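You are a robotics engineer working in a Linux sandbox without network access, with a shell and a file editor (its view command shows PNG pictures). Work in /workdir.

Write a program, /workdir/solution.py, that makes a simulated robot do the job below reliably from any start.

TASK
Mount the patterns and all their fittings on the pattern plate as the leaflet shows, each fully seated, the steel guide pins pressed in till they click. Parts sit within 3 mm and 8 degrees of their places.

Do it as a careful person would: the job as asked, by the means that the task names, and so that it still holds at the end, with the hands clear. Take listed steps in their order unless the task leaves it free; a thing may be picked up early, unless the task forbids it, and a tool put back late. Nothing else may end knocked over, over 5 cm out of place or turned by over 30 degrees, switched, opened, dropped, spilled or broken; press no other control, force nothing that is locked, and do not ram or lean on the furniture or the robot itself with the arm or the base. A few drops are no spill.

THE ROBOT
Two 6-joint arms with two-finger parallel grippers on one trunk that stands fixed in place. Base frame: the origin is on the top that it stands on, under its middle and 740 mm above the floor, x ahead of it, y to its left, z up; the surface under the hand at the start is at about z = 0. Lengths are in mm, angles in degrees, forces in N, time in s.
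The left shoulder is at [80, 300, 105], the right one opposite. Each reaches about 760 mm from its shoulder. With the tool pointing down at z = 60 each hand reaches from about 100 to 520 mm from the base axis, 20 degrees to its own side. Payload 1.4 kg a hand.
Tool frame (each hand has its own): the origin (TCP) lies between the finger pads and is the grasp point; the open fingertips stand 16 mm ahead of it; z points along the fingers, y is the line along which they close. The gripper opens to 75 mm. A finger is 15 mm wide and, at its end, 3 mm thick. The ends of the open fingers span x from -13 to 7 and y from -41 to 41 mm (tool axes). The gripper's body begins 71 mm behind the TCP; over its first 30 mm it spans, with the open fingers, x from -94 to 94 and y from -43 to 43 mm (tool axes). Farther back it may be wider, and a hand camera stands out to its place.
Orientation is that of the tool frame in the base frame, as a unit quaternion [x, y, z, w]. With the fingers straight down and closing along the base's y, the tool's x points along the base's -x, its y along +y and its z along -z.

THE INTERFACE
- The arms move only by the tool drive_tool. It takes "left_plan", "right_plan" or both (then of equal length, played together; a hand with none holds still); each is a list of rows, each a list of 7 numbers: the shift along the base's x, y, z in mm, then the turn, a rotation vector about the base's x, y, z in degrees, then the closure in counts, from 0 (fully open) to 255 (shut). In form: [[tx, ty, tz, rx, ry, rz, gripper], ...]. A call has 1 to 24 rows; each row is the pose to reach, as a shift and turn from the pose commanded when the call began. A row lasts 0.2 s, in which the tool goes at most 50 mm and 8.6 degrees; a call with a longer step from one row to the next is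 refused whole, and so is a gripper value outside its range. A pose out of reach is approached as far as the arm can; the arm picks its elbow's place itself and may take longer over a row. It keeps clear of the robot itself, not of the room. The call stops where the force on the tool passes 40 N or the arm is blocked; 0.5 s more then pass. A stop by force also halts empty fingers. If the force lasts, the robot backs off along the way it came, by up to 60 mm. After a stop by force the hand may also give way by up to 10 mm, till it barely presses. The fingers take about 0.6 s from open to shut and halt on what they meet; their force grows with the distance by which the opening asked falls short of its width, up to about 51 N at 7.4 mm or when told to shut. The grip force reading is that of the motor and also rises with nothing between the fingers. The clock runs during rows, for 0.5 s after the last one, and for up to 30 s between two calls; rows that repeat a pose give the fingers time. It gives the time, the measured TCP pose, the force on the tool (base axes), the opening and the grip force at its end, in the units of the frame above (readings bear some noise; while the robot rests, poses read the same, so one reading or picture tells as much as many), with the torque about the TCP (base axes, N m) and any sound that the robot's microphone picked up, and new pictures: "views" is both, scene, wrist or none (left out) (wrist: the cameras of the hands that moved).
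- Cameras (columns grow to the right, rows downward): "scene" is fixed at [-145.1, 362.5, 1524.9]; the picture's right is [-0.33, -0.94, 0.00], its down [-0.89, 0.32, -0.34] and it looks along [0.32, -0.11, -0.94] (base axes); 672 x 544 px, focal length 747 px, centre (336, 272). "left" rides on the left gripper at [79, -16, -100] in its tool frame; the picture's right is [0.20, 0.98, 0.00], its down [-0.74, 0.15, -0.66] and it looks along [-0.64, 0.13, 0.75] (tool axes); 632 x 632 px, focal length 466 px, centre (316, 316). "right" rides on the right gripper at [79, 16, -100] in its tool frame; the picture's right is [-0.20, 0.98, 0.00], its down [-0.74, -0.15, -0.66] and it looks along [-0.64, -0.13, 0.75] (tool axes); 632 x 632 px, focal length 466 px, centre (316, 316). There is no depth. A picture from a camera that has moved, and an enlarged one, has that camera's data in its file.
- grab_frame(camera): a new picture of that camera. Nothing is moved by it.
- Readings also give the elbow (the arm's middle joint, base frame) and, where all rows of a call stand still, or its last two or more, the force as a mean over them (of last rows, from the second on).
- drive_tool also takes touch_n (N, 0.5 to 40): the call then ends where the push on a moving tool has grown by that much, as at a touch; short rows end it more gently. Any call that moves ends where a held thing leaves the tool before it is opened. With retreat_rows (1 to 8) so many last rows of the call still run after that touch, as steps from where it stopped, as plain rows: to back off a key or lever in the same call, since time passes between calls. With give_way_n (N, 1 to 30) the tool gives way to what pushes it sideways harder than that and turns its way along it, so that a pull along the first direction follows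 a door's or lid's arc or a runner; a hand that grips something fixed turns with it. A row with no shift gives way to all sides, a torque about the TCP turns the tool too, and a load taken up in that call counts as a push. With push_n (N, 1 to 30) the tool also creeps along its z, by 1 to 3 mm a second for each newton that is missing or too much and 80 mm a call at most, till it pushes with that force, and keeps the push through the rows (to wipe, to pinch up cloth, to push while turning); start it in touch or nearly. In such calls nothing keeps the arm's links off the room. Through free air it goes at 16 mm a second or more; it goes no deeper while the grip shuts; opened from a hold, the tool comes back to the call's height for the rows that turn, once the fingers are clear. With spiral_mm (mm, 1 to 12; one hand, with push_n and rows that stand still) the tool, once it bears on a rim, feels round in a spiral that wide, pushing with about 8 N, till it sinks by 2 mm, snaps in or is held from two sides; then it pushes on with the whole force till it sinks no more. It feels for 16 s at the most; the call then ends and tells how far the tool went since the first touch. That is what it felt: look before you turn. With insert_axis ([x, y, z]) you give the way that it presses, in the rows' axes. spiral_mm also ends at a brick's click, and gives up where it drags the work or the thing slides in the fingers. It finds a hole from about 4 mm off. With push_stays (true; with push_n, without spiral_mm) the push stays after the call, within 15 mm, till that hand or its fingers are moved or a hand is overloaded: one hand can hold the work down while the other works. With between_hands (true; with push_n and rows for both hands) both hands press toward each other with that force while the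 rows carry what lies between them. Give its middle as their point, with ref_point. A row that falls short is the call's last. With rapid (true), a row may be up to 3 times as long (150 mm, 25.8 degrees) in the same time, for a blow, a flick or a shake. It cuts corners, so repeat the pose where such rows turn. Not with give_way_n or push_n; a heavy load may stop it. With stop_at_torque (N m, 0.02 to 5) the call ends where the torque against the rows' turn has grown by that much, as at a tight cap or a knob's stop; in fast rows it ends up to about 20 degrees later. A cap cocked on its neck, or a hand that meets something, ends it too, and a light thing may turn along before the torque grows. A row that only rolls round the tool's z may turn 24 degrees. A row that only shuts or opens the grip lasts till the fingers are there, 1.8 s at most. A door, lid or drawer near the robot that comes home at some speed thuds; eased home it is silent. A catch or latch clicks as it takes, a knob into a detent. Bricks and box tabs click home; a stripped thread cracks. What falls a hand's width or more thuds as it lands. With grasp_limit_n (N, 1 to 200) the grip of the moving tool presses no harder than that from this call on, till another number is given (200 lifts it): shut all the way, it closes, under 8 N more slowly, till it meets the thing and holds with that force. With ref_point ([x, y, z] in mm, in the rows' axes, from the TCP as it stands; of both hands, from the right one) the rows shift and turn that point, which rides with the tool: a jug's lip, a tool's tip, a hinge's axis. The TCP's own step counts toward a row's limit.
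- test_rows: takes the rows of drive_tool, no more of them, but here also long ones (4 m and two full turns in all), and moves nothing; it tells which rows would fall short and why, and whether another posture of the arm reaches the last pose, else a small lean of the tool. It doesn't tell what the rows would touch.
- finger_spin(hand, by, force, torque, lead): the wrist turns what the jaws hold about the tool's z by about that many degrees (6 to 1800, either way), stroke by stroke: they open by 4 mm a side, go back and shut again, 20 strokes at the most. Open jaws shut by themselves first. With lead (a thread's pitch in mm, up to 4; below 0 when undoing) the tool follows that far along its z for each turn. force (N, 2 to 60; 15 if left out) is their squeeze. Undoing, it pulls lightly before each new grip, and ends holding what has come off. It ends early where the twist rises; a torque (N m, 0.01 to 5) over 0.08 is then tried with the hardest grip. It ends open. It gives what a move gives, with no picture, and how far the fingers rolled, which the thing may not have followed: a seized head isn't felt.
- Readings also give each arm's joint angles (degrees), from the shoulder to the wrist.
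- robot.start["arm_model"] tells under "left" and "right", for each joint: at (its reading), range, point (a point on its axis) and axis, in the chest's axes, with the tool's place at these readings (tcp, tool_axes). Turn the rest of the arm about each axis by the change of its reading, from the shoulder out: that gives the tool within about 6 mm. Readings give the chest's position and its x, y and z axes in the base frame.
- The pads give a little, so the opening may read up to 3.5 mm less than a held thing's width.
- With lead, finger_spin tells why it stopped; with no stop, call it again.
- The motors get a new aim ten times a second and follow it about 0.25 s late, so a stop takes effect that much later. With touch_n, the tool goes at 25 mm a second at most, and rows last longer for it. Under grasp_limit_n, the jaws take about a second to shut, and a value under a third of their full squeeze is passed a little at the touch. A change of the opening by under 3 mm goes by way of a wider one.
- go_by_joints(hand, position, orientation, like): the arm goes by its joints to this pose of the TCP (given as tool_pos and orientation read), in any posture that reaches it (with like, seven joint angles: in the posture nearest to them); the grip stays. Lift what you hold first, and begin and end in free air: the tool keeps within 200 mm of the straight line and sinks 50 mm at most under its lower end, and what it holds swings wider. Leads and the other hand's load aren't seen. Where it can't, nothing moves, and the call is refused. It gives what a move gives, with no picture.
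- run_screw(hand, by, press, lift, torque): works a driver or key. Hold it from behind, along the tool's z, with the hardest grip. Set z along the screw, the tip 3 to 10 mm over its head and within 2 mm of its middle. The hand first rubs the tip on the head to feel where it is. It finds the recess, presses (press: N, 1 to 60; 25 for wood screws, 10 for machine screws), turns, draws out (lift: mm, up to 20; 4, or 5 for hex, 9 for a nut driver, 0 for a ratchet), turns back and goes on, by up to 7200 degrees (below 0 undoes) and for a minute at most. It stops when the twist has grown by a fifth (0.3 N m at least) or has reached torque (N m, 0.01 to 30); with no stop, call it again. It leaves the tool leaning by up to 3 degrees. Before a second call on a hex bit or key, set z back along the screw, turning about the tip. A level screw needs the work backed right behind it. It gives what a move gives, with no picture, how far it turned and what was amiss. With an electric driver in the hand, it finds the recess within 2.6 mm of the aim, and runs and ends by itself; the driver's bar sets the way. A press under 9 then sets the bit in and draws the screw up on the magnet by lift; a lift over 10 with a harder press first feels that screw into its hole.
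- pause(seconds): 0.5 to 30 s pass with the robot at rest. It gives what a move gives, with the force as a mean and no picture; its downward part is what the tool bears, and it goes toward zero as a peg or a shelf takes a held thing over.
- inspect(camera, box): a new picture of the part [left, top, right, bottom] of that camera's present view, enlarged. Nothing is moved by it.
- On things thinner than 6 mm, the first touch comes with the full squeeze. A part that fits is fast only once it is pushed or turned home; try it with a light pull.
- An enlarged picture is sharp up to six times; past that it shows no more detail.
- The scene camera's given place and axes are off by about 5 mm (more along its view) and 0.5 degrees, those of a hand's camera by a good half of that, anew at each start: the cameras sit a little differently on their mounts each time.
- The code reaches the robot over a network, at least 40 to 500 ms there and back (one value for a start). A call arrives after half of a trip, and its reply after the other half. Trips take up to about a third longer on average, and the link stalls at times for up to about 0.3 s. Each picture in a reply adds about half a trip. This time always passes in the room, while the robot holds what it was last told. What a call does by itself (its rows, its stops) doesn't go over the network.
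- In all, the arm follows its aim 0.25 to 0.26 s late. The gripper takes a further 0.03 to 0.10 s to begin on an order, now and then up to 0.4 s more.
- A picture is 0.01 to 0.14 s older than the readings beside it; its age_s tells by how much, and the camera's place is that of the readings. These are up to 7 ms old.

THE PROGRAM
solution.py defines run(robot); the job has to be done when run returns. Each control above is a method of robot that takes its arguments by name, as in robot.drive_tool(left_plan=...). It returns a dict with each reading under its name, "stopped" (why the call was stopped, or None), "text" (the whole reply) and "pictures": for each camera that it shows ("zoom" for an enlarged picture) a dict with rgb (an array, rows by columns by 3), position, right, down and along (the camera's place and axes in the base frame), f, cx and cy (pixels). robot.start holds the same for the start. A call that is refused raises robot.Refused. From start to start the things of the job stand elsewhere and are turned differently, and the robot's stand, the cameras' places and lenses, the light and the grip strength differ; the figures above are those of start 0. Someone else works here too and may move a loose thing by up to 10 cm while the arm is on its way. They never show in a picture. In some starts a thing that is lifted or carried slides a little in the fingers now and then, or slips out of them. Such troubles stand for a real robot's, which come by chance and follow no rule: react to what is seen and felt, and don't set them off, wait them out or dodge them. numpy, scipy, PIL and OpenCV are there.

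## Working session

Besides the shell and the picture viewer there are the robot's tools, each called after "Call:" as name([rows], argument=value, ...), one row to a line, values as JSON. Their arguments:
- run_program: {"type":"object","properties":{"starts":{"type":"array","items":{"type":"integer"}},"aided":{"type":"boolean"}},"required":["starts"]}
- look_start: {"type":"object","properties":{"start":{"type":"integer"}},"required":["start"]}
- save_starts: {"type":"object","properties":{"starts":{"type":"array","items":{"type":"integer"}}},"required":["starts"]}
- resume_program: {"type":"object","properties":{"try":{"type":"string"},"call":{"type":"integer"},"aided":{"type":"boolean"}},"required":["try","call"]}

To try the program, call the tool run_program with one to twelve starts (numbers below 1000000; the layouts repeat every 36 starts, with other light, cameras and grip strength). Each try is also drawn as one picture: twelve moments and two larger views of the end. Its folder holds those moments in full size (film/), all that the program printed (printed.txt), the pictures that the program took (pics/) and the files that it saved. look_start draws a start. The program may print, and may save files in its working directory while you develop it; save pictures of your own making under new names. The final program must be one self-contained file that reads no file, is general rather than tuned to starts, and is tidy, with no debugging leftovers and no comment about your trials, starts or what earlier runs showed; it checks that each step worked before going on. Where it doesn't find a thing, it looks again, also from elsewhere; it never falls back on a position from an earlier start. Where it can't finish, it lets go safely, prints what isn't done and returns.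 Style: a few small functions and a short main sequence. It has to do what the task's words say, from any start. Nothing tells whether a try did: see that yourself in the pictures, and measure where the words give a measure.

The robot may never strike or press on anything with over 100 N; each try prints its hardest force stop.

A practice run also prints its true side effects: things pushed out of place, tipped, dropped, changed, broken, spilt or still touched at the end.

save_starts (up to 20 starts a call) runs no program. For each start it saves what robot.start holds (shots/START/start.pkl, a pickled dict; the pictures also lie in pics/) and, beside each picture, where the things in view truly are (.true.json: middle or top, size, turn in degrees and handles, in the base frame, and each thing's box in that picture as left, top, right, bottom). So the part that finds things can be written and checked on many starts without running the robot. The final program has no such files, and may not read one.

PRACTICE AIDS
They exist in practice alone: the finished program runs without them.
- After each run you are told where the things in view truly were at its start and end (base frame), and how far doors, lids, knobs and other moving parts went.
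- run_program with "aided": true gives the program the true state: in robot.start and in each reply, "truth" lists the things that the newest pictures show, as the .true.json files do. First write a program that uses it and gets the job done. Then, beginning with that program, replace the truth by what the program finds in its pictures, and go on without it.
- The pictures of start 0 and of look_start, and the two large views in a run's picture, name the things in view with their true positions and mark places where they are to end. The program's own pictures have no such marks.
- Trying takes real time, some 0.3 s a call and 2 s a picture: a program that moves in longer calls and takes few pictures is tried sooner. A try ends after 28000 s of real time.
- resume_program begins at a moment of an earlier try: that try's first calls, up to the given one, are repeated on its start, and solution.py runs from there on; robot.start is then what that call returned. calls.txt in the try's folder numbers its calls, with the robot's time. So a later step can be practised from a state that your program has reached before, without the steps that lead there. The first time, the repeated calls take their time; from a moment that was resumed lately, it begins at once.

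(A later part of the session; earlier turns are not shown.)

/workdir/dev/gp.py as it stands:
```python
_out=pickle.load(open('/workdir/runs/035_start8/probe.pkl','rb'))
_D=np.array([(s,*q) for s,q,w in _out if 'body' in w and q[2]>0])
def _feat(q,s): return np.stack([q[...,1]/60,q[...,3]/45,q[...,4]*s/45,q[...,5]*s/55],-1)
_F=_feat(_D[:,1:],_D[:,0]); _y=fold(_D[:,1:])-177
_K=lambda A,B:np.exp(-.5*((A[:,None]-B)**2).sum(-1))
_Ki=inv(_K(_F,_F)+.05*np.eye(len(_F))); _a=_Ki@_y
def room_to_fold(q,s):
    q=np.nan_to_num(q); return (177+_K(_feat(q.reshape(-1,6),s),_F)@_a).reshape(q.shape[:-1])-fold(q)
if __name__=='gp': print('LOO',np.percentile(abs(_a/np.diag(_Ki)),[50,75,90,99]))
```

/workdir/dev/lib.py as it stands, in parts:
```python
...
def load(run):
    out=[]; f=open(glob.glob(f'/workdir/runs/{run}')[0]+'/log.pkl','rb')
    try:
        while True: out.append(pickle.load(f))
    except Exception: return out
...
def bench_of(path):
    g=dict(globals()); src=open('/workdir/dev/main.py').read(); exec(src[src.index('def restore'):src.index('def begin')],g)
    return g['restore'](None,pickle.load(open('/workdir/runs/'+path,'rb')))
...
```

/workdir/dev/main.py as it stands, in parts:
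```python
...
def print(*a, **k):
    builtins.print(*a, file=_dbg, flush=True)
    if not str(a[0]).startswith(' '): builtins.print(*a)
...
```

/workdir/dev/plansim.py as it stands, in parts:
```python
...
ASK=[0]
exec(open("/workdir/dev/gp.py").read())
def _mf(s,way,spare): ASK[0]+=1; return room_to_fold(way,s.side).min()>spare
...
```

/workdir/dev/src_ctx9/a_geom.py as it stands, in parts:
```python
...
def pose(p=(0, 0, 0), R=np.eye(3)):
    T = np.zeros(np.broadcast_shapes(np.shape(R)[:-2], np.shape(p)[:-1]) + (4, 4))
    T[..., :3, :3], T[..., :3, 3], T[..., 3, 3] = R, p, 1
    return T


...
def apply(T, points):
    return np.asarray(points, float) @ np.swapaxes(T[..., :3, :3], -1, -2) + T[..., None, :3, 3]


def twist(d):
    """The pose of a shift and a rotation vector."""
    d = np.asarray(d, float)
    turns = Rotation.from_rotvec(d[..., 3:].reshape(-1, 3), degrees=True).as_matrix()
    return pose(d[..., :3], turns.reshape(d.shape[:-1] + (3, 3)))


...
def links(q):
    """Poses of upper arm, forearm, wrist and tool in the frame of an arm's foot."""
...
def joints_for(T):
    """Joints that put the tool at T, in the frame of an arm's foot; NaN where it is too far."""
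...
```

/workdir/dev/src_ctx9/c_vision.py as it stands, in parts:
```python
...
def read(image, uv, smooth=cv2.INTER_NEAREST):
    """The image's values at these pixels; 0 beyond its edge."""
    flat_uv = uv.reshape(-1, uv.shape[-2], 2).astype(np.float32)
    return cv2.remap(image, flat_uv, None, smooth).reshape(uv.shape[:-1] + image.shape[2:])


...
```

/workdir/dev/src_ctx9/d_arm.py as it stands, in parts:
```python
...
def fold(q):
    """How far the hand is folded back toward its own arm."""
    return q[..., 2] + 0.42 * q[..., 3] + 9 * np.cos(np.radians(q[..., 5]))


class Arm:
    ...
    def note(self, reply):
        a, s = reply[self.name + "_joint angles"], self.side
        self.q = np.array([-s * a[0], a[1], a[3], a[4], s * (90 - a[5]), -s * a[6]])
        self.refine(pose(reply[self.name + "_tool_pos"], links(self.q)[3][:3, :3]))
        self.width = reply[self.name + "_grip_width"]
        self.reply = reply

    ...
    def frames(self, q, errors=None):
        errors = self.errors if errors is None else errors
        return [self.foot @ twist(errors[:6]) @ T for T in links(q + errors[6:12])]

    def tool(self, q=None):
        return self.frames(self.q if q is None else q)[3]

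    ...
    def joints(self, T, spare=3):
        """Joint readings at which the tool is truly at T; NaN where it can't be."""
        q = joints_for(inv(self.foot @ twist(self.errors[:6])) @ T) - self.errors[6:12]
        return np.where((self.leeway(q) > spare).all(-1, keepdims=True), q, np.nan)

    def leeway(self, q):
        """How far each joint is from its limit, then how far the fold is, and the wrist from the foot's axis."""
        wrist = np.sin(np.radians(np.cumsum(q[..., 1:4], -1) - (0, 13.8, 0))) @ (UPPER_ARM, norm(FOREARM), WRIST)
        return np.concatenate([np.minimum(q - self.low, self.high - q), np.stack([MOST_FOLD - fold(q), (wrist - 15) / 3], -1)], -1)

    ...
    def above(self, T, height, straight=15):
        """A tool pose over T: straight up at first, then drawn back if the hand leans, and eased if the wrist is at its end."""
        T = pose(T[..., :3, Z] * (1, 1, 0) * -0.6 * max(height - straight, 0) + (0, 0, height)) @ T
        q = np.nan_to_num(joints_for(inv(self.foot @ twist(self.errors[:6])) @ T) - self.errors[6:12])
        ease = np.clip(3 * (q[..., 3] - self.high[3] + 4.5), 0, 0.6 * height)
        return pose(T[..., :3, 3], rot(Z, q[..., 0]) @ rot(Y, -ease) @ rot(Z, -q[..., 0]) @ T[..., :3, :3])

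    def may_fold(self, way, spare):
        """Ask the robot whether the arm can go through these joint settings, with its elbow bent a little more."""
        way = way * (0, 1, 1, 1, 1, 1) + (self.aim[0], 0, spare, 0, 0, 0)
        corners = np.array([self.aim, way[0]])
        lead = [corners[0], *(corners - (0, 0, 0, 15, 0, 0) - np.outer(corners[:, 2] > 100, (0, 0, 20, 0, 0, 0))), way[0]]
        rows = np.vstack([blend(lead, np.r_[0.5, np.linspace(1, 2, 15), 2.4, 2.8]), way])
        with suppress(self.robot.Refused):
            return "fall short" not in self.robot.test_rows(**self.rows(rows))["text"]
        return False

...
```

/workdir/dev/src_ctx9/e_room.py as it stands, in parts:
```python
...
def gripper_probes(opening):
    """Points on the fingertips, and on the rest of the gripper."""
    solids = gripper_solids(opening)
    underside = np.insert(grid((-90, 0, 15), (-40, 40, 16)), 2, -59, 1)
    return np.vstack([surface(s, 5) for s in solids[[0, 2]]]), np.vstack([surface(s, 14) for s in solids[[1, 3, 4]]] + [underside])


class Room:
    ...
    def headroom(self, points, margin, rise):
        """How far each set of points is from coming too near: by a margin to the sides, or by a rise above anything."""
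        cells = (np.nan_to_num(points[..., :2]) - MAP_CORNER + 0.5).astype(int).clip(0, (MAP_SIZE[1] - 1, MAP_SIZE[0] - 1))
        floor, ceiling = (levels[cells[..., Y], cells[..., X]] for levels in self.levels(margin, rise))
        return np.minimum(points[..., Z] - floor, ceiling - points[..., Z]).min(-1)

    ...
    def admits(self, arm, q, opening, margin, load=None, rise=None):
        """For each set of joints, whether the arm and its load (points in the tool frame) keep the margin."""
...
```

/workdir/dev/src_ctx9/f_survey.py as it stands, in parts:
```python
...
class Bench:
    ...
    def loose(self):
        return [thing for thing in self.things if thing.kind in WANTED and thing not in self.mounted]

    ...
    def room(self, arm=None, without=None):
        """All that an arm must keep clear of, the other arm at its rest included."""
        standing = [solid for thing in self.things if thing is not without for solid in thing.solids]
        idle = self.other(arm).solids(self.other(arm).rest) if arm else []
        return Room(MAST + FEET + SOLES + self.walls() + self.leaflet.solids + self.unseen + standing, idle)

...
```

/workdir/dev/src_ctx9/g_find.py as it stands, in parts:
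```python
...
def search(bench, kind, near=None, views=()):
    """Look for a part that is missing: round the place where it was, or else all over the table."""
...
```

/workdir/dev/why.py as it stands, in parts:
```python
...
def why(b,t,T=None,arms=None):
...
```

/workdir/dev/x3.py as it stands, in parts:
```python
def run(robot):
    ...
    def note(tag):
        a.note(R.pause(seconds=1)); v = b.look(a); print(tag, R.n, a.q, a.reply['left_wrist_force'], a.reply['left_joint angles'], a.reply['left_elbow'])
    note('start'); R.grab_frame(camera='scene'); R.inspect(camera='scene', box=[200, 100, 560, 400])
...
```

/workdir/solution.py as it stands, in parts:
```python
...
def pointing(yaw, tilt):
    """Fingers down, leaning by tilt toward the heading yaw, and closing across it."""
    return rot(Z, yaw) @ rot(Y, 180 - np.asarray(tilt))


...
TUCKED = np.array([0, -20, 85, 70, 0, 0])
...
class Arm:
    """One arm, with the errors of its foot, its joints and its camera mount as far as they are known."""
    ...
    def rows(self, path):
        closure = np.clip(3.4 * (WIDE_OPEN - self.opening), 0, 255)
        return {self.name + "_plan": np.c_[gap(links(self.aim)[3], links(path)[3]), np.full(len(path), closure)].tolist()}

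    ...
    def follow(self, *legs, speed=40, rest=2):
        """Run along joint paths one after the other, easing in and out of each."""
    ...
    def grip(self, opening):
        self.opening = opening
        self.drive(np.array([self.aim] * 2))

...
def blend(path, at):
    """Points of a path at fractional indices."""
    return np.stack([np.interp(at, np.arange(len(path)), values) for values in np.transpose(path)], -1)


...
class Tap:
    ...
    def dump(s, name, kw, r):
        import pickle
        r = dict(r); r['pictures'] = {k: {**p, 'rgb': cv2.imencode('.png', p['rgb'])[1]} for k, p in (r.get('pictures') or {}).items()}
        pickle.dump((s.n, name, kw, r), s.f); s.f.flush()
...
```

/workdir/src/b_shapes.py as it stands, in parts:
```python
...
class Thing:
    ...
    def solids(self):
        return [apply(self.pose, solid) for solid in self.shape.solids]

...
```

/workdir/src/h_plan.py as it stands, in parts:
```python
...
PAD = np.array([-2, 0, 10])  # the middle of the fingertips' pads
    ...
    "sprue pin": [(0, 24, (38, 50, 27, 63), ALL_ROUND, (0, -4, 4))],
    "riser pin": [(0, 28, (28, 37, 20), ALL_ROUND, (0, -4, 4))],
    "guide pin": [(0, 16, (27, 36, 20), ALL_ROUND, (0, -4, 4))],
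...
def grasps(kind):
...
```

View /workdir/shots/20/pics/000_scene.png

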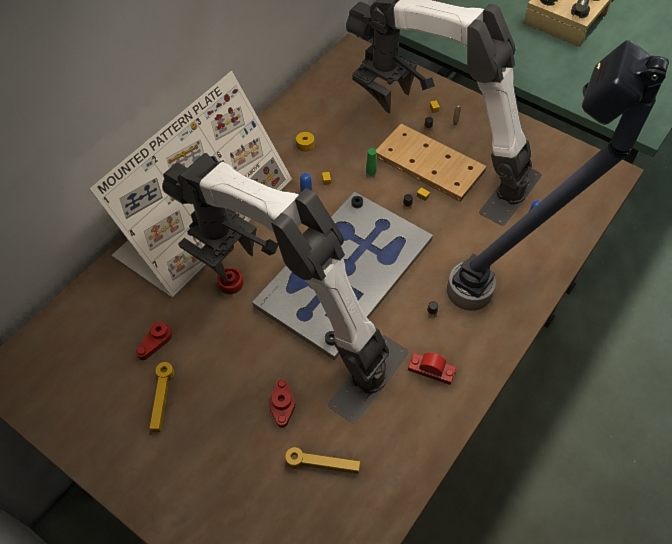

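```bash
cd /workdir; cat > /tmp/w21.py <<'E'
exec(open('/workdir/dev/why.py').read()); __name__='x'; exec(open('/workdir/dev/gp.py').read())
L=load('039_start20')
from collections import Counter
import re
for lo,hi in ((1366,1450),(1619,1720)):
    c=Counter()
    for n,name,kw,rep in L:
        if lo<n<=hi and name=='test_rows': c[list(kw)[0],re.sub(r'[\d\.]+','#',rep['text'])[:260]]+=1
    for k,v in c.most_common(4): print(v,k)
for n,name,kw,rep in L:
    if n in (1655,1858,2092,2331): print(n,name,rep['text'][:330].replace('\n',' '),rep['left_joint angles'],rep['right_joint angles'])
b=bench_of('039_start20/snap_1619.pkl'); t=[t for t in b.loose() if t.kind=='riser pin'][0]; arm=b.arms[1]
print(arm.errors)
G=grasps(t.kind); tools=t.pose@G.tools
way=arm.joints(np.array([arm.above(tools,h) for h in (0,15,52)]),3); q=way[0]+0*way.sum(0)
ok=b.room(arm,t).admits(arm,q,42,2,rise=1)
rf=room_to_fold(way,-1).min(0); k=np.argsort(-np.where(ok,rf,-99))[:12]
for i in k: print(q[i].round(),fold(way[:,i]).round(),rf[i].round(1),apply(G.holds[i],[PAD])[0].round(),np.degrees(np.arccos(-tools[i,Z,Z])).round())
E
python3 /tmp/w21.py
```

```text
52 ('right_plan', "right hand would fall short: row #, #, # (row #: the arm would meet the robot's body; short by # mm and # degrees; no clear posture reaches the last pose from here)")
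8 ('right_plan', "right hand would fall short: row #, #, #, # (row #: the arm would meet the robot's body; short by # mm and # degrees; no clear posture reaches the last pose from here)")
8 ('left_plan', 'every row is in reach')
6 ('right_plan', "right hand would fall short: row #, # (row #: the arm would meet the robot's body; short by # mm and # degrees; no clear posture reaches the last pose from here)")
12 ('right_plan', 'every row is in reach')
5 ('right_plan', "right hand would fall short: row #, #, # (row #: the arm would meet the robot's body; short by # mm and # degrees; no clear posture reaches the last pose from here; it does with the tool turned by [#, #, #] degrees about the base axes)")
4 ('right_plan', "right hand would fall short: row #, #, # (row #: the arm would meet the robot's body; short by # mm and # degrees; no clear posture reaches the last pose from here; it does with the tool turned by [-#, #, -#] degrees about the base axes)")
4 ('right_plan', "right hand would fall short: row #, # (row #: the arm would meet the robot's body; short by # mm and # degrees; no clear posture reaches the last pose from here; it does with the tool turned by [#, -#, -#] degrees about the base axes)")
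1655 drive_tool clock: 2632.8 left_tool_pos: [18.5, -70.2, 89.9] left_orientation: [0.133, 0.974, 0.021, -0.181] left_wrist_force: [0.6, 1.0, 0.2] left_wrist_torque: [0.01, -0.02, -0.02] left_grip_width: 30.4 left_finger_force: 0.0 left_joint angles: [82.0, 31.9, 0.0, 78.0, 78.4, 70.6, 65.1] left_elbow: [81.4, 141.9, 329.4] left hand out of rea [82.0, 31.9, 0.0, 78.0, 78.4, 70.6, 65.1] [-69.8, -30.0, 0.0, 75.5, 75.0, 90.1, -0.2]
1858 drive_tool clock: 2743.1 left_tool_pos: [29.3, -83.5, 131.1] left_orientation: [0.157, 0.957, -0.222, -0.106] left_wrist_force: [0.7, -1.9, -0.3] left_wrist_torque: [0.05, -0.02, 0.04] left_grip_width: 74.9 left_finger_force: 0.1 left_joint angles: [80.5, 8.8, 0.0, 100.7, 49.2, 70.5, 65.6] left_elbow: [71.3, 237.5, 367.2] left hand out of  [80.5, 8.8, 0.0, 100.7, 49.2, 70.5, 65.6] [-70.6, -30.3, 0.0, 75.0, 74.9, 89.2, -0.4]
2092 drive_tool clock: 2774.3 left_tool_pos: [29.0, -82.9, 131.6] left_orientation: [0.157, 0.957, -0.222, -0.106] left_wrist_force: [-0.8, -0.2, -1.4] left_wrist_torque: [-0.02, -0.02, -0.02] left_grip_width: 74.9 left_finger_force: 0.1 left_joint angles: [80.5, 8.7, 0.0, 100.8, 49.3, 70.5, 65.6] left_elbow: [69.8, 239.4, 366.9] left hand out  [80.5, 8.7, 0.0, 100.8, 49.3, 70.5, 65.6] [-70.7, -30.3, 0.0, 75.0, 74.9, 89.2, -0.4]
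2331 drive_tool clock: 2808.2 left_tool_pos: [29.1, -83.2, 133.0] left_orientation: [0.158, 0.956, -0.224, -0.105] left_wrist_force: [0.3, -0.9, -0.9] left_wrist_torque: [-0.01, 0.02, 0.0] left_grip_width: 74.9 left_finger_force: 0.0 left_joint angles: [80.6, 8.6, 0.0, 100.6, 49.4, 70.6, 65.6] left_elbow: [69.8, 239.4, 366.9] left hand out of r [80.6, 8.6, 0.0, 100.6, 49.4, 70.6, 65.6] [-70.7, -30.3, 0.0, 75.0, 74.9, 89.2, -0.4]
[-2.45 -1.09  0.83 -0.02 -0.7   1.01  0.    0.49 -0.05 -3.05  1.7   3.13 -1.    0.09  1.27  0.12 -0.01  0.13]
[136.  19. 129.  80.  -6.   0.] [171. 172. 172.] 1.9 [-3.  3. 29.] 45.0
[146.  19. 128.  80.  -2.  -3.] [171. 171. 172.] 1.9 [-3.  2. 29.] 45.0
[156.  19. 128.  80.   1.  -7.] [171. 172. 172.] 1.6 [-4.  1. 29.] 45.0
[136.  18. 130.  79.  -6.   0.] [172. 172. 173.] 1.3 [ 0.  0. 29.] 45.0
[146.  19. 129.  79.  -2.  -3.] [171. 172. 173.] 1.3 [ 0.  0. 29.] 45.0
[146.  18. 127.  82.  -2.  -3.] [171. 172. 171.] 1.2 [-3.  2. 37.] 45.0
[136.  18. 128.  81.  -6.   0.] [171. 173. 172.] 1.1 [-3.  3. 37.] 45.0
[166.  18. 130.  79.   5. -10.] [172. 172. 173.] 1.0 [-4.  0. 29.] 45.0
[156.  18. 129.  79.   2.  -7.] [172. 172. 173.] 1.0 [ 0.  0. 29.] 45.0
[146.  13. 129.  80.  -2.  -3.] [172. 173. 172.] 1.0 [-3.  2. 37.] 40.0
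[156.  18. 128.  81.   1.  -7.] [171. 173. 171.] 1.0 [-4.  1. 37.] 45.0
[136.  12. 130.  80.  -6.   1.] [172. 173. 173.] 1.0 [-3.  3. 37.] 40.0
```

```bash
cd /workdir; cat > /tmp/w22.py <<'E'
exec(open('/workdir/dev/why.py').read()); __name__='x'; exec(open('/workdir/dev/gp.py').read())
L=load('039_start20'); import re
b=bench_of('039_start20/snap_1366.pkl'); arm=b.arms[1]
out=[]
for n,name,kw,rep in L:
    if 1366<n<=1450 and name=='test_rows' and 'right_plan' in kw:
        P=np.array(kw['right_plan'])[-3:]; T0=links(arm.aim)[3]
        T=pose(T0[:3,3]+P[:,:3],twist(P[:,:6])[:,:3,:3]@T0[:3,:3]); q=joints_for(T)
        m=re.search(r'short: row ([\d, ]+) \(.*short by ([\d\.]+) mm and ([\d\.]+)',rep['text'])
        out.append((float(m[2]),n,m[1],m[3],q[-1].round(),fold(q).round(1)))
for o in sorted(out,key=lambda o:o[0])[:14]: print(*o)
print(len(out))
E
python3 /tmp/w22.py; grep -n "riser" runs/039_start20/dbg.txt | head; grep -n "call 1632" -A8 runs/039_start20/dbg.txt | cut -c1-150
```

```text
4.0 1372 19, 20, 21 1.0 [ 54.   1. 137.  76.  -5.   2.] [176.9 178.  178.4]
4.0 1397 18, 19, 20, 21 1.0 [ 54. -25. 145.  74.  -6.  20.] [180.1 183.1 184.5]
4.0 1422 19, 20, 21 1.0 [ 54.  -1. 135.  78.  -8.   7.] [175.4 176.4 176.9]
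4.0 1439 19, 20, 21 1.0 [ 54.  18. 131.  79.   5. -10.] [173.8 173.2 172.8]
4.0 1442 18, 19, 20, 21 1.0 [ 54. -36. 147.  73.  -2.  26.] [179.6 183.5 185.3]
5.0 1401 18, 19, 20, 21 1.0 [ 54.  -4. 144.  73. -14.  17.] [180.8 183.  183.2]
5.0 1416 19, 20, 21 1.0 [ 54.  14. 131.  78.  -2.  -3.] [173.2 173.  172.8]
6.0 1383 19, 20, 21 1.0 [ 54. -11. 140.  76.  -4.   3.] [177.9 179.9 180.8]
6.0 1392 18, 19, 20, 21 1.0 [ 54. -23. 144.  74.  -1. -11.] [179.1 182.2 183.5]
6.0 1430 19, 20, 21 1.0 [ 54. -23. 142.  74.  -4.   5.] [177.8 180.9 182.2]
6.0 1440 19, 20, 21 1.0 [ 54.  10. 134.  79.  -9.   5.] [175.9 176.3 176.2]
7.0 1413 19, 20, 21 2.0 [ 54.  -0. 137.  76.  -8.   7.] [176.2 177.5 177.9]
8.0 1421 19, 20, 21 2.0 [ 54.  14. 132.  78.   1.  -7.] [173.4 173.3 173.1]
8.0 1435 19, 20, 21 2.0 [ 54.  -1. 135.  78.   4. -13.] [175.2 176.  176.5]
74
18:survey 167 59 Counter({'riser pin': 1}) []
415:    new riser pin [ -12.1 -258.    31. ] 0.8 1.0
499:  riser pin [470. -11.  31.] up 1.0 right c1.2 w28.0 tilt 20 pad [ 0.  0. 36.] final True [257. -26.] call 1339 q [34. 45. 60. 58. -2. -2.]
516:   check 1366 riser pin [ 0.8 -0.1 -0.6  0.1 -0.   0. ] 0.1 68 1
517:  riser pin [ -12. -258.   31.] up 1.0 left c12.9 w28.0 tilt -45 pad [-3.  2. 29.] final True [255. 270.] call 1450 q [-114.   60.   50.   60.  -43.  103.]
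518:FAILURE 1451 riser pin no free way for the arm
519:  riser pin [ -12. -258.   31.] up 1.0 left c16.4 w28.0 tilt -50 pad [ 0.  0. 37.] final True [255. 270.] call 1535 q [-114.   59.   52.   57.  -48.  103.]
520:FAILURE 1535 riser pin no free way for the arm
521:  riser pin [ -12. -258.   31.] up 1.0 left c20.1 w28.0 tilt -45 pad [-3.  2. 37.] final True [255. 270.] call 1619 q [-114.   59.   49.   62.  -43.  103.]
522:FAILURE 1619 riser pin no free way for the arm
526:  guide pin [ 14. -74.  32.] up 1.0 right c6.9 w16.0 tilt -20 pad [-3. -2. 44.] final True [340. -40.] call 1632 q [126.  -8. 134.  58.  18. -88.]
527-    gone guide pin [ 14.4 -74.2  32. ] 0.39
528-    new guide pin [ 14.7 -73.2  32. ] 0.68 1.0
529-FAILURE 1635 guide pin it is not where it was
530-  guide pin [ 15. -73.  32.] up 1.0 left c7.7 w16.0 tilt -20 pad [ 4. -1. 35.] final True [340. -40.] call 1646 q [-83.  34.  83.  71.  19. -66.]
531-    take [-0.1 -0.   0.7 -0.   0.  -0.3] 0.91 [-0.7 -0.5  0.   0.   0.  -0.1]
532-FAILURE 1655 guide pin the hand can't reach there
533-  guide pin [ 14. -74.  32.] up 1.0 right c8.3 w16.0 tilt -20 pad [-3. -3. 35.] final True [340. -40.] call 1669 q [ 126.  -14.  141.   52.   18. 
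534-    gone guide pin [ 14.  -73.7  32. ] 0.38
```

```bash
cd /workdir; cat > dev/probe3.py <<'E'
def run(robot):
    import pickle, re
    np.set_printoptions(precision=1, suppress=True, linewidth=200)
    arm = Arm(robot, 'right')
    print([(j['at'], j['range']) for j in robot.start['arm_model']['right']['joints']] if 'joints' in robot.start['arm_model']['right'] else robot.start['arm_model']['right'].keys())
    arm.follow(arm.q + (TUCKED - arm.q) * (0, 0.5, 0.5, 0.5, 0, 0))
    arm.follow(np.array([0, -10, 110, 70, 0, 0.]))
    arm.opening = 42; arm.grip(42)
    out = []
    rs = np.arange(130, 60, -4.)
    T0 = links(arm.aim)[3]
    for z in (22, 50):
        for lean in (10, 20, 30, 40, 45, 50, 55):
            for head in range(-105, 106, 15):
                R = pointing(head, -lean)
                T = pose(np.c_[rs, 0 * rs, z + 0 * rs], R) @ pose(-PAD)
                q = joints_for(T)
                q0 = joints_for(pose((190, 0, z + 40), R) @ pose(-PAD))
                if np.isnan(q).any() or np.isnan(q0).any() or abs(q[0, 5]) > 119 or q[8, 3] > 96: continue
                lead = blend([arm.aim, q0, q[0]], [.25, .5, .75, 1, 1.33, 1.67])
                try: text = robot.test_rows(**arm.rows(np.vstack([lead, q])))['text']
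                except robot.Refused as e: text = 'refused ' + str(e)
                out.append((z, lead, head, lean, q, text))
    pickle.dump(out, open('probe.pkl', 'wb'))
    print(len(out))
E
cat src/*.py dev/probe3.py > solution.py; python3 - <<'E'
import pickle
s=pickle.load(open('/workdir/shots/0/start.pkl','rb'))
m=s['arm_model']['right']; print({k:(v if k not in('joints',) else [(j['at'],j['range']) for j in v]) for k,v in m.items()})
E
```

```text
{'at': [0.38, 26.61, 0.0, 73.34, 81.6, 89.67, 0.29], 'range': [[-148.0, 173.0], [-88.0, 118.0], [0.0, 0.0], [2.0, 175.0], [-88.0, 88.0], [2.0, 178.0], [-118.0, 118.0]], 'point': [[60.0, -300.0, -40.9], [80.0, -299.8, 0.0], [80.0, -299.8, 0.0], [198.2, -299.1, 236.1], [449.9, -297.4, 252.8], [487.4, -297.1, 177.8], [447.0, -297.2, 143.6]], 'axis': [[0.0, 0.0, 1.0], [-0.0067, 1.0, 0.0], [0.0, 0.0, 0.0], [-0.0067, 1.0, 0.0], [-0.0067, 1.0, 0.0], [-0.9996, -0.0067, 0.0271], [-0.0271, 0.0056, -0.9996]], 'slides': [False, False, False, False, False, False, False], 'tcp': [399.4, -296.5, 13.8], 'tool_axes': [[-0.9996, -0.0017, 0.0271], [-0.0015, 1.0, 0.0057], [-0.0271, 0.0056, -0.9996]]}
```

Call:
run_program(starts=[0])

```text
start 0: the program ran to its end; ended at 46 s after 213 calls; force stops 0; side effects: none; picture: runs/040_start0/film.png
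truly, at the start (base frame, mm): flange pattern middle [271.0, 380.0, 17.0], turned 100.0 degrees; wheel pattern middle [398.0, 654.0, 16.0], turned 43.0 degrees; bearing pattern middle [381.0, 383.0, 25.0], turned 74.0 degrees; lever pattern middle [616.0, 411.0, 16.0], turned 152.0 degrees; sprue base middle [509.0, 19.0, 13.0], turned 135.0 degrees; runner bar middle [224.0, 547.0, 12.0], turned 110.0 degrees; runner bar middle [496.0, 494.0, 12.0], turned -180.0 degrees; gate block middle [289.0, -127.0, 9.0], turned -97.0 degrees; gate block middle [131.0, 3.0, 9.0], turned -137.0 degrees; gate block middle [601.0, -269.0, 9.0], turned -162.0 degrees; gate block middle [187.0, 21.0, 9.0], turned 173.0 degrees; core print middle [366.0, -368.0, 16.0], turned -62.0 degrees; core print middle [129.0, -93.0, 16.0], turned -13.0 degrees; core print middle [398.0, -123.0, 16.0], turned -45.0 degrees; riser pin middle [568.0, -170.0, 31.0], turned -110.0 degrees; riser pin middle [543.0, -409.0, 31.0], turned -20.0 degrees
truly, at the end (base frame, mm): flange pattern middle [271.0, 380.0, 17.0], turned 100.0 degrees; wheel pattern middle [398.0, 654.0, 16.0], turned 43.0 degrees; bearing pattern middle [381.0, 383.0, 25.0], turned 74.0 degrees; lever pattern middle [616.0, 411.0, 16.0], turned 152.0 degrees; sprue base middle [509.0, 19.0, 13.0], turned 135.0 degrees; runner bar middle [224.0, 547.0, 12.0], turned 110.0 degrees; runner bar middle [496.0, 494.0, 12.0], turned -180.0 degrees; gate block middle [289.0, -127.0, 9.0], turned -97.0 degrees; gate block middle [131.0, 3.0, 9.0], turned -137.0 degrees; gate block middle [601.0, -269.0, 9.0], turned -162.0 degrees; gate block middle [187.0, 21.0, 9.0], turned 173.0 degrees; core print middle [366.0, -368.0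, 16.0], turned -62.0 degrees; core print middle [129.0, -93.0, 16.0], turned -13.0 degrees; core print middle [398.0, -123.0, 16.0], turned -45.0 degrees; riser pin middle [568.0, -170.0, 31.0], turned -110.0 degrees; riser pin middle [543.0, -409.0, 31.0], turned -20.0 degrees
dict_keys(['at', 'range', 'point', 'axis', 'slides', 'tcp', 'tool_axes'])
210
```

```bash
cd /workdir; cat > /tmp/p3.py <<'E'
exec(open('/workdir/dev/lib.py').read()); import re
O=pickle.load(open('runs/040_start0/probe.pkl','rb')); rs=np.arange(130,60,-4.)
R={}
for z,lean,head,_,q,text in O:
    m=re.search(r'short: row ([\d, ]+)(.*)',text)
    if not m: R[z,lean,head]=(' 62*',None) if 'every' in text else ('  ??',None); continue
    rows=[int(x) for x in re.findall(r'\d+',m[1])]; k=rows[0]-7
    R[z,lean,head]=((f'{rs[k-1]:3.0f}' if k>0 else '  -')+('b' if 'body' in m[2] else 'j'),q[max(k-1,0)])
for z in (22,50):
    print('z',z,'   ',' '.join(f'{h:4}' for h in range(-105,106,15)))
    for lean in (10,20,30,40,45,50,55): print('  lean',lean,' '.join(R.get((z,lean,h),('   .',))[0] for h in range(-105,106,15)))
for k,v in sorted(R.items(),key=lambda kv:kv[1][0] if kv[1][0].strip()[0].isdigit() else 'z')[:14]: print(k,v[0],v[1].round(),fold(v[1]).round())
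E
python3 /tmp/p3.py
```

```text
Traceback (most recent call last):
  File "/tmp/p3.py", line 8, in <module>
    R[z,lean,head]=((f'{rs[k-1]:3.0f}' if k>0 else '  -')+('b' if 'body' in m[2] else 'j'),q[max(k-1,0)])
    ~^^^^^^^^^^^^^
TypeError: unhashable type: 'numpy.ndarray'
```

```bash
cd /workdir; python3 - <<'E'
import pickle
O=pickle.load(open('runs/040_start0/probe.pkl','rb')); print([type(x) for x in O[0]],O[0][:3],O[0][-1])
E
grep -n "lead\|lean" dev/probe3.py
```

```text
[<class 'int'>, <class 'numpy.ndarray'>, <class 'int'>, <class 'int'>, <class 'numpy.ndarray'>, <class 'str'>] (22, array([[ -5.52047458, -11.89683803, 115.94774612,  68.76043101,
         -2.48073357,  20.7024967 ],
       [-11.04094915, -13.79367606, 121.89549224,  67.52086203,
         -4.96146715,  41.4049934 ],
       [-16.56142373, -15.69051409, 127.84323837,  66.28129304,
         -7.44220072,  62.1074901 ],
       [-22.08189831, -17.58735212, 133.79098449,  65.04172406,
         -9.92293429,  82.80998679],
       [-25.34645882, -21.17254215, 138.96912524,  64.01027285,
         -9.80321968,  79.49976649],
       [-28.70994541, -24.8663743 , 144.30417935,  62.94756554,
         -9.67987736,  76.08923648]]), -105) right hand would fall short: row 11, 12, 13, 14, 15, 16, 17, 18, 19, 20, 21, 22, 23, 24 (row 11: the arm would meet the robot's body; short by 6.0 mm and 0.0 degrees; no clear posture reaches the last pose from here)
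13:        for lean in (10, 20, 30, 40, 45, 50, 55):
15:                R = pointing(head, -lean)
20:                lead = blend([arm.aim, q0, q[0]], [.25, .5, .75, 1, 1.33, 1.67])
21:                try: text = robot.test_rows(**arm.rows(np.vstack([lead, q])))['text']
23:                out.append((z, lead, head, lean, q, text))
```

```bash
cd /workdir; sed -i 's/for z,lean,head,_,q,text in O/for z,_,head,lean,q,text in O/' /tmp/p3.py; python3 /tmp/p3.py
```

```text
z 22     -105  -90  -75  -60  -45  -30  -15    0   15   30   45   60   75   90  105
  lean 10 118b 114b 106b  98b  86b  78b 114b   -b   -b   -b 122b  98b 106b 110b 118b
  lean 20 114b 110b  98b  86b  70b  70b  98b 114b 122b 118b 114b  98b  98b 106b 114b
  lean 30 114b 102b  86b  70b  62*  66b  82b  94b  98b  98b 102b  98b  90b 102b 114b
  lean 40 110b  90b  74b  66b  62*   -j   -j   -j   -j   -j  90b  94b  94b  90b 114b
  lean 45 110b  90b  70b  66b   -j   -j   -j   -j   -j   -j   -j  90b  94b  94b 114b
  lean 50 110b  90b  74b  62*   -j   -j   -j   -j   -j   -j   -j  82b  90b  94b 114b
  lean 55 110b  90b  74b   -j   -j   -j   -j   -j   -j   -j   -j   -j  86b  98b 110b
z 50     -105  -90  -75  -60  -45  -30  -15    0   15   30   45   60   75   90  105
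  lean 10 118b 110b 106b  98b  90b  78b  94b 122b 126b 122b 106b  98b 106b 106b 114b
  lean 20 114b 106b 102b  90b  82b  70b  74b 102b 106b 102b  98b  90b  98b 106b 114b
  lean 30 114b 106b  94b  82b  74b  62*   -j   -j   -j  90b  90b  82b  94b 102b 110b
  lean 40 110b  98b  86b  74b   -j   -j   -j   -j   -j   -j   -j  86b  86b  98b 114b
  lean 45 110b  98b  82b   -j   -j   -j   -j   -j   -j   -j   -j   -j  82b  94b 114b
  lean 50 110b  94b  78b   -j   -j   -j   -j   -j   -j   -j   -j   -j  86b  94b 114b
  lean 55 110b  90b   -j   -j   -j   -j   -j   -j   -j   -j   -j   -j   -j  90b 114bTraceback (most recent call last):
  File "/tmp/p3.py", line 12, in <module>
    for k,v in sorted(R.items(),key=lambda kv:kv[1][0] if kv[1][0].strip()[0].isdigit() else 'z')[:14]: print(k,v[0],v[1].round(),fold(v[1]).round())
                                                                                                                     ^^^^^^^^^^
AttributeError: 'NoneType' object has no attribute 'round'
```

```bash
cd /workdir; cat > /tmp/p4.py <<'E'
exec(open('/workdir/dev/lib.py').read()); import re
O=pickle.load(open('runs/040_start0/probe.pkl','rb')); rs=np.arange(130,60,-4.)
good=[];bad=[]
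for z,_,head,lean,q,text in O:
    m=re.search(r'short: row ([\d, ]+)(.*)',text)
    rows=[int(x) for x in re.findall(r'\d+',m[1])] if m else []
    k=rows[0]-7 if m else 18
    if k>0: good+=[(-1,*x) for x in q[:k]]
    if m and k>=0 and 'body' in m[2]: bad.append((-1,*q[k]))
    if z==22 and k>=12 and lean in(20,30,40): print(lean,head,'r 86:',q[11].round(),fold(q[11]).round(), 'last',rs[k-1],q[k-1].round(),fold(q[k-1]).round())
P=pickle.load(open('runs/035_start8/probe.pkl','rb')); print(len(P),Counter(w[:30] for _,_,w in P))
pickle.dump((np.array(good),np.array(bad),np.array([(s,*q) for s,q,w in P if 'body' in w and q[2]>0])),open('/workdir/dev/selfcol.pkl','wb')); print(len(good),len(bad))
E
python3 /tmp/p4.py; sed -n 1,40p dev/probe2.py
```

```text
20 -60 r 86: [-32. -13. 145.  66.  -9.  26.] 181.0 last 86.0 [-32. -13. 145.  66.  -9.  26.] 181.0
20 -45 r 86: [-24. -10. 143.  66.  -7.  20.] 179.0 last 70.0 [-27. -13. 145.  67.  -6.  17.] 182.0
20 -30 r 86: [-16.  -8. 141.  66.  -5.  13.] 178.0 last 70.0 [-18. -11. 144.  67.  -4.  12.] 181.0
30 -75 r 86: [-45.  -5. 145.  67. -14.  26.] 181.0 last 86.0 [-45.  -5. 145.  67. -14.  26.] 181.0
30 -60 r 86: [-36.  -1. 141.  68. -12.  21.] 178.0 last 70.0 [-39.  -4. 144.  68. -10.  18.] 181.0
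30 -45 r 86: [-27.   2. 139.  68.  -9.  16.] 176.0 last 62.0 [-30.  -3. 143.  69.  -7.  13.] 181.0
30 -30 r 86: [-18.   4. 137.  69.  -6.  11.] 174.0 last 66.0 [-20.  -0. 141.  69.  -5.   9.] 179.0
30 -15 r 86: [ -9.   5. 135.  70.  -3.   5.] 173.0 last 82.0 [ -9.   4. 136.  69.  -3.   5.] 174.0
40 -75 r 86: [-49.   7. 141.  68. -17.  21.] 179.0 last 74.0 [-52.   6. 143.  69. -15.  18.] 180.0
40 -60 r 86: [-38.  10. 138.  70. -14.  17.] 176.0 last 66.0 [-42.   8. 141.  70. -11.  14.] 179.0
40 -45 r 86: [-29.  13. 135.  71. -10.  13.] 173.0 last 62.0 [-32.   9. 139.  71.  -8.  10.] 178.0
360 Counter({"the arm would meet the robot's": 337, '': 21, 'joint 4 at its end (1 is at th': 1, "the arm can't take that pose f": 1})
1307 139
def run(robot):
    import pickle, re
    b = Bench(robot); out = []
    for arm in b.arms:
        arm.follow(arm.q + (TUCKED - arm.q) * (0, 0.5, 0.5, 0.5, 0, 0))
    def test(arm, q, elbows):
        top = np.array([*q[:2], elbows[0], *q[3:]]); mid = np.array([*q[:2], 90, *q[3:]])
        path = np.vstack([arm.aim + (mid - arm.aim) * np.linspace(0, 1, 6)[1:, None], (mid + top) / 2, [[*q[:2], e, *q[3:]] for e in elbows]])
        plan = np.c_[gap(links(arm.aim)[3], links(path)[3]), np.zeros(len(path))]
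        t = robot.test_rows(**{arm.name + '_plan': plan.tolist()})['text']
        m = re.search(r'\(row (\d+): ([^;]*);', t)
        return (int(m[1]) - 7, m[2]) if m else (None, '')
    for arm in b.arms:
        arm.follow(np.array([arm.side * 10, -5, 90, 60, 0, 0.]))
        for k in range(300 if arm.side > 0 else 60):
            while True:
                q = RANDOM.uniform((0, -60, 140, 15, -80, -114), (0, 45, 140, 85, 80, 114)); q[0] = arm.side * 10
                T = links(q)[3]
                if T[Z, Z] < -0.4 and -30 < T[Z, 3] < 140: break
            E = np.linspace(104, 172, 18)
            i, why = test(arm, q, E)
            if i is not None and i > 0:
                E = np.linspace(E[i - 1], E[i], 11); j, why2 = test(arm, q, E)
                q[2] = E[j] if j is not None and j >= 0 else E[-1]
            elif i is None: q[2] = 172
            else: q[2] = 0
            out.append((arm.side, q, why))
    pickle.dump(out, open('probe.pkl', 'wb'))
```

```bash
cd /workdir; cat > /tmp/p5.py <<'E'
exec(open('/workdir/dev/lib.py').read())
good,bad,edge=pickle.load(open('/workdir/dev/selfcol.pkl','rb'))
# mirror all to the left arm
def left(D):
    q=D[:,1:].copy(); q[:,[4,5]]*=D[:,:1]; q[:,0]=0; return q
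good,bad,edge=left(good),left(bad),left(edge)
def seg(p,a,b):
    t=((p-a)@(b-a)/((b-a)@(b-a))).clip(0,1); return norm(p-a-t[...,None]*(b-a),axis=-1)
def boxd(p,c,h): d=abs(p-c)-h; return norm(d.clip(0),axis=-1)+d.max(-1).clip(None,0)
def clear(x,q,parts=False):
    up,fo,wr,T=links(q); P=apply(T,x[:9].reshape(3,3)); U=apply(inv(up),np.zeros((1,3)))*0+np.einsum('nij,nkj->nki',inv(up)[:,:3,:3],P)+inv(up)[:,None,:3,3]
    D=np.stack([seg(U,np.array([x[9],0,x[10]]),np.array([x[11],0,264]))-x[12],seg(P,np.array([x[13],0,-100]),np.array([x[13],0,x[14]]))-x[15],
                seg(U,np.array([x[16],x[17],x[18]]),np.array([x[16],-x[17],x[18]]))-x[19]],-1)-np.r_[0,x[20:22]][:,None]
    return D.reshape(len(q),-1) if parts else D.min((1,2))
def res(x): return np.r_[clear(x,edge),(clear(x,bad)+2).clip(0)+(clear(x,bad)+4).clip(None,0),clear(x,good).clip(None,0)*.5]
best=None; rng=np.random.default_rng(0)
for k in range(40):
    x0=np.r_[88,-18,-110, 0,0,-120, -60,0,-80, 0,0,0,60, 0,100,65, 0,20,0,60, 10,0]+rng.normal(0,12,22)
    r=least_squares(res,x0,loss='soft_l1',f_scale=1.5,max_nfev=60)
    if best is None or r.cost<best.cost: best=r; print(k,round(r.cost),np.percentile(abs(clear(r.x,edge)),[50,75,90,99]).round(1),np.percentile(clear(r.x,bad),[1,10,50,90,99]).round(1),clear(r.x,good).min().round(1))
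print(best.x.round()); print(np.bincount(clear(best.x,np.vstack([edge,bad]),True).argmin(1)))
pickle.dump(best.x,open('/tmp/sc.pkl','wb'))
E
time python3 /tmp/p5.py
```

```text
0 4784 [ 6.7 12.1 19.  49.5] [-16.6 -11.1  -2.4   2.9   8.7] -14.1
1 2224 [ 3.6  6.7 10.5 22.5] [-9.1 -6.  -2.9  2.1  5. ] -9.7
2 1455 [ 2.3  4.8  6.7 12.1] [-6.7 -4.1 -1.7  1.7  4.3] -7.5
20 1386 [ 2.1  3.8  6.3 13.8] [-6.  -3.5 -1.2  3.   5.2] -7.6
[-1.90e+01 -4.00e+00 -1.61e+02 -4.10e+01  0.00e+00 -1.58e+02 -4.80e+01 -1.30e+01 -1.61e+02  1.13e+02 -5.20e+01  2.38e+02  8.00e+00  1.19e+02  2.11e+02  1.00e+01 -6.08e+13  3.31e+13 -3.10e+01
 -5.70e+01 -2.00e+00 -2.00e+00]
[122  14   0 202  51   0  51  36]
real	5m35.777s
user	7m55.849s
sys	0m13.855s
```

```bash
cd /workdir; cat > /tmp/w23.py <<'E'
exec(open('/workdir/dev/lib.py').read())
good,bad,edge=pickle.load(open('/workdir/dev/selfcol.pkl','rb'))
b=bench_of('039_start20/snap_1619.pkl'); t=[t for t in b.loose() if t.kind=='riser pin'][0]; arm=b.arms[1]
G=grasps(t.kind); tools=t.pose@G.tools; room=b.room(arm,t)
way=arm.joints(np.array([arm.above(tools,h) for h in (0,15,52)]),-90)
lee=arm.leeway(way).min(0)
d=norm((way[0][:,None,1:]-good[:,2:])*(1,2,.7,.7,.5),axis=2).min(1)
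k=np.argsort(np.nan_to_num(d,nan=99))[:400]; k=[i for i in k if abs(apply(G.holds[i],[PAD])[0][:2]).max()<1 and d[i]<5]
for i in k[:24]:
    q=way[0,i][None]; tips,rest=gripper_probes(42)
    print(way[0,i].round(),fold(way[:,i]).round(),'d',d[i].round(1),'lee',lee[i].min().round(),lee[i].argmin(),'lean',np.degrees(np.arccos(-tools[i,Z,Z])).round(),'pad',apply(G.holds[i],[PAD])[0][2].round(),
      'tips',room.headroom(apply(arm.tool(q),tips),2,1).round(),'rest',room.headroom(apply(arm.tool(q),rest),4,4).round(),'arm',[int(room.headroom(s,4,4)[0]) for s in arm.solids(q)[-4:]])
E
python3 /tmp/w23.py
```

```text
[-163.    7.  138.   79.   15.  -20.] [180. 180. 179.] d 2.4 lee -15.0 0 lean 45.0 pad 46.0 tips [36.] rest [22.] arm [122, 87, 61, 166]
[129. -13. 138.  76.  -7.   9.] [179. 178. 176.] d 2.5 lee 3.0 3 lean 20.0 pad 45.0 tips [36.] rest [51.] arm [177, 155, 113, 21]
[138. -11. 137.  76.  -4.   3.] [178. 177. 175.] d 2.6 lee 4.0 3 lean 20.0 pad 45.0 tips [36.] rest [51.] arm [177, 155, 113, 18]
[128.  -2. 135.  78.  -8.   7.] [177. 176. 175.] d 2.6 lee 3.0 3 lean 30.0 pad 46.0 tips [36.] rest [46.] arm [158, 130, 93, 168]
[118.  -4. 137.  78. -11.  12.] [178. 178. 176.] d 2.7 lee 3.0 3 lean 30.0 pad 46.0 tips [36.] rest [46.] arm [158, 130, 93, 168]
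[107.   5. 137.  79. -15.  13.] [179. 179. 177.] d 2.8 lee 2.0 3 lean 40.0 pad 46.0 tips [36.] rest [32.] arm [-78, -205, 72, 168]
[-177.   -6.  139.   77.    9.  -23.] [180. 179. 178.] d 2.8 lee -29.0 0 lean 30.0 pad 46.0 tips [36.] rest [46.] arm [158, 131, 93, 23]
[ 94.  13. 138.  80. -20.  12.] [180. 181. 179.] d 2.9 lee -1.0 3 lean 50.0 pad 46.0 tips [34.] rest [11.] arm [-65, -115, 49, 163]
[132. -24. 142.  74.  -5.  13.] [182. 180. 177.] d 3.0 lee 3.0 3 lean 10.0 pad 44.0 tips [36.] rest [57.] arm [191, 177, 129, 8]
[106.  13. 137.  76. -16.  11.] [177. 178. 177.] d 3.0 lee 3.0 3 lean 45.0 pad 29.0 tips [19.] rest [5.] arm [-244, -244, 44, 149]
[107.   6. 137.  77. -15.  13.] [179. 179. 177.] d 3.0 lee 2.0 3 lean 40.0 pad 37.0 tips [27.] rest [23.] arm [-89, -214, 63, 159]
[-162.   13.  137.   80.   16.  -18.] [179. 180. 178.] d 3.1 lee -14.0 0 lean 50.0 pad 46.0 tips [36.] rest [11.] arm [108, 72, 49, 163]
[ 95.   7. 139.  79. -19.  14.] [181. 181. 179.] d 3.3 lee 0.0 3 lean 45.0 pad 46.0 tips [36.] rest [22.] arm [-43, -45, 61, 166]
[-164.    1.  140.   78.   14.  -22.] [181. 181. 179.] d 3.3 lee -16.0 0 lean 40.0 pad 46.0 tips [36.] rest [32.] arm [135, 103, 72, 31]
[107.   8. 138.  75. -15.  13.] [178. 179. 177.] d 3.3 lee 3.0 3 lean 40.0 pad 29.0 tips [19.] rest [15.] arm [-99, -222, 55, 151]
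[106.  12. 136.  78. -16.  11.] [177. 178. 177.] d 3.3 lee 2.0 3 lean 45.0 pad 37.0 tips [27.] rest [13.] arm [-234, -236, 52, 157]
[-163.    9.  139.   77.   15.  -20.] [180. 180. 179.] d 3.3 lee -15.0 0 lean 45.0 pad 37.0 tips [27.] rest [13.] arm [116, 78, 52, 157]
[128.  -0. 136.  76.  -8.   7.] [177. 177. 175.] d 3.5 lee 4.0 3 lean 30.0 pad 37.0 tips [27.] rest [37.] arm [150, 121, 84, 159]
[109.  -6. 139.  77. -14.  17.] [180. 180. 178.] d 3.5 lee 2.0 3 lean 30.0 pad 46.0 tips [36.] rest [44.] arm [158, 115, 93, 168]
[-175.    5.  136.   79.   11.  -19.] [178. 178. 177.] d 3.6 lee -27.0 0 lean 40.0 pad 46.0 tips [36.] rest [32.] arm [134, 102, 72, 168]
[118.  -2. 138.  75. -11.  12.] [178. 178. 176.] d 3.7 lee 3.0 3 lean 30.0 pad 37.0 tips [27.] rest [37.] arm [151, 121, 84, 159]
[ 94.  16. 139.  75. -20.  12.] [179. 180. 179.] d 3.7 lee 2.0 3 lean 50.0 pad 29.0 tips [17.] rest [-6.] arm [-85, -132, 32, 146]
[121. -15. 140.  76.  -9.  16.] [180. 180. 177.] d 3.8 lee 3.0 3 lean 20.0 pad 45.0 tips [36.] rest [51.] arm [177, 156, 113, 164]
[ 94.  15. 138.  77. -20.  12.] [180. 180. 179.] d 3.8 lee 1.0 3 lean 50.0 pad 37.0 tips [25.] rest [2.] arm [-75, -124, 40, 154]
```

```bash
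cd /workdir; cat > /tmp/m1.py <<'E'
exec(open('/workdir/dev/lib.py').read()); import re
b=bench_of('039_start20/snap_1619.pkl')
for a in b.arms: a.errors[:]=0
for run in sorted(glob.glob('runs/03[0-9]_*')):
    if not os.path.exists(run+'/log.pkl'): continue
    f=open(run+'/log.pkl','rb')
    while True:
        try: n,name,kw,rep=pickle.load(f)
        except Exception: break
        if name=='drive_tool' and 'out of reach' in rep['text']:
            arm=b.arms['right_plan' in kw]; arm.note(rep); q=arm.q
            m=re.search(r'out of reach[^\n]*',rep['text'])[0]
            if fold(q)>165 or 'body' not in m: continue
            up,fo,wr,T=arm.frames(q); axis=np.array([(0,0,z) if z<130 else (-(z-135)/2.85,0,z) for z in range(0,600,5)])
            def dist(P): return norm(P[:,None]-axis,axis=2).min().round()
            print(run[5:],n,arm.name,q.round(),'tcp',T[:3,3].round(),'fore',dist(apply(fo,[(-35,0,z) for z in range(0,260,10)])),'wrist',dist(apply(wr,[(0,0,z) for z in range(0,80,10)])),
              'hand',dist(apply(T,[(-44,0,z) for z in range(-170,-95,10)])),'cam',dist(apply(T,[(88,-18*arm.side,-114)])),'grip',dist(apply(T,np.vstack(gripper_probes(arm.width)))),'w',round(arm.width),m[12:90])
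E
python3 /tmp/m1.py
```

```text
038_start13 141 left [-74.  48.  54.  53.  31.  44.] tcp [ 148. -232.   67.] fore 187.0 wrist 273.0 hand 274.0 cam 243.0 grip 210.0 w 40 , approached as far as the arm can: row 1 (row 1: the arm would meet the robot
039_start20 1655 left [-82.  32.  78.  79.  19. -65.] tcp [ 18. -70.  90.] fore 156.0 wrist 172.0 hand 133.0 cam 76.0 grip 52.0 w 30 , approached as far as the arm can: row 1 (row 1: the arm would meet the robot
039_start20 1858 left [-81.   9. 101.  49.  19. -66.] tcp [ 29. -84. 131.] fore 164.0 wrist 158.0 hand 132.0 cam 27.0 grip 52.0 w 75 , approached as far as the arm can: row 6 (row 6: the arm would meet the robot
039_start20 2092 left [-81.   9. 101.  49.  19. -66.] tcp [ 29. -83. 132.] fore 164.0 wrist 158.0 hand 132.0 cam 27.0 grip 51.0 w 75 , approached as far as the arm can: row 1 (row 1: the arm would meet the robot
039_start20 2331 left [-81.   9. 101.  49.  19. -66.] tcp [ 29. -83. 133.] fore 164.0 wrist 159.0 hand 132.0 cam 27.0 grip 51.0 w 75 , approached as far as the arm can: row 1 (row 1: the arm would meet the robot
```

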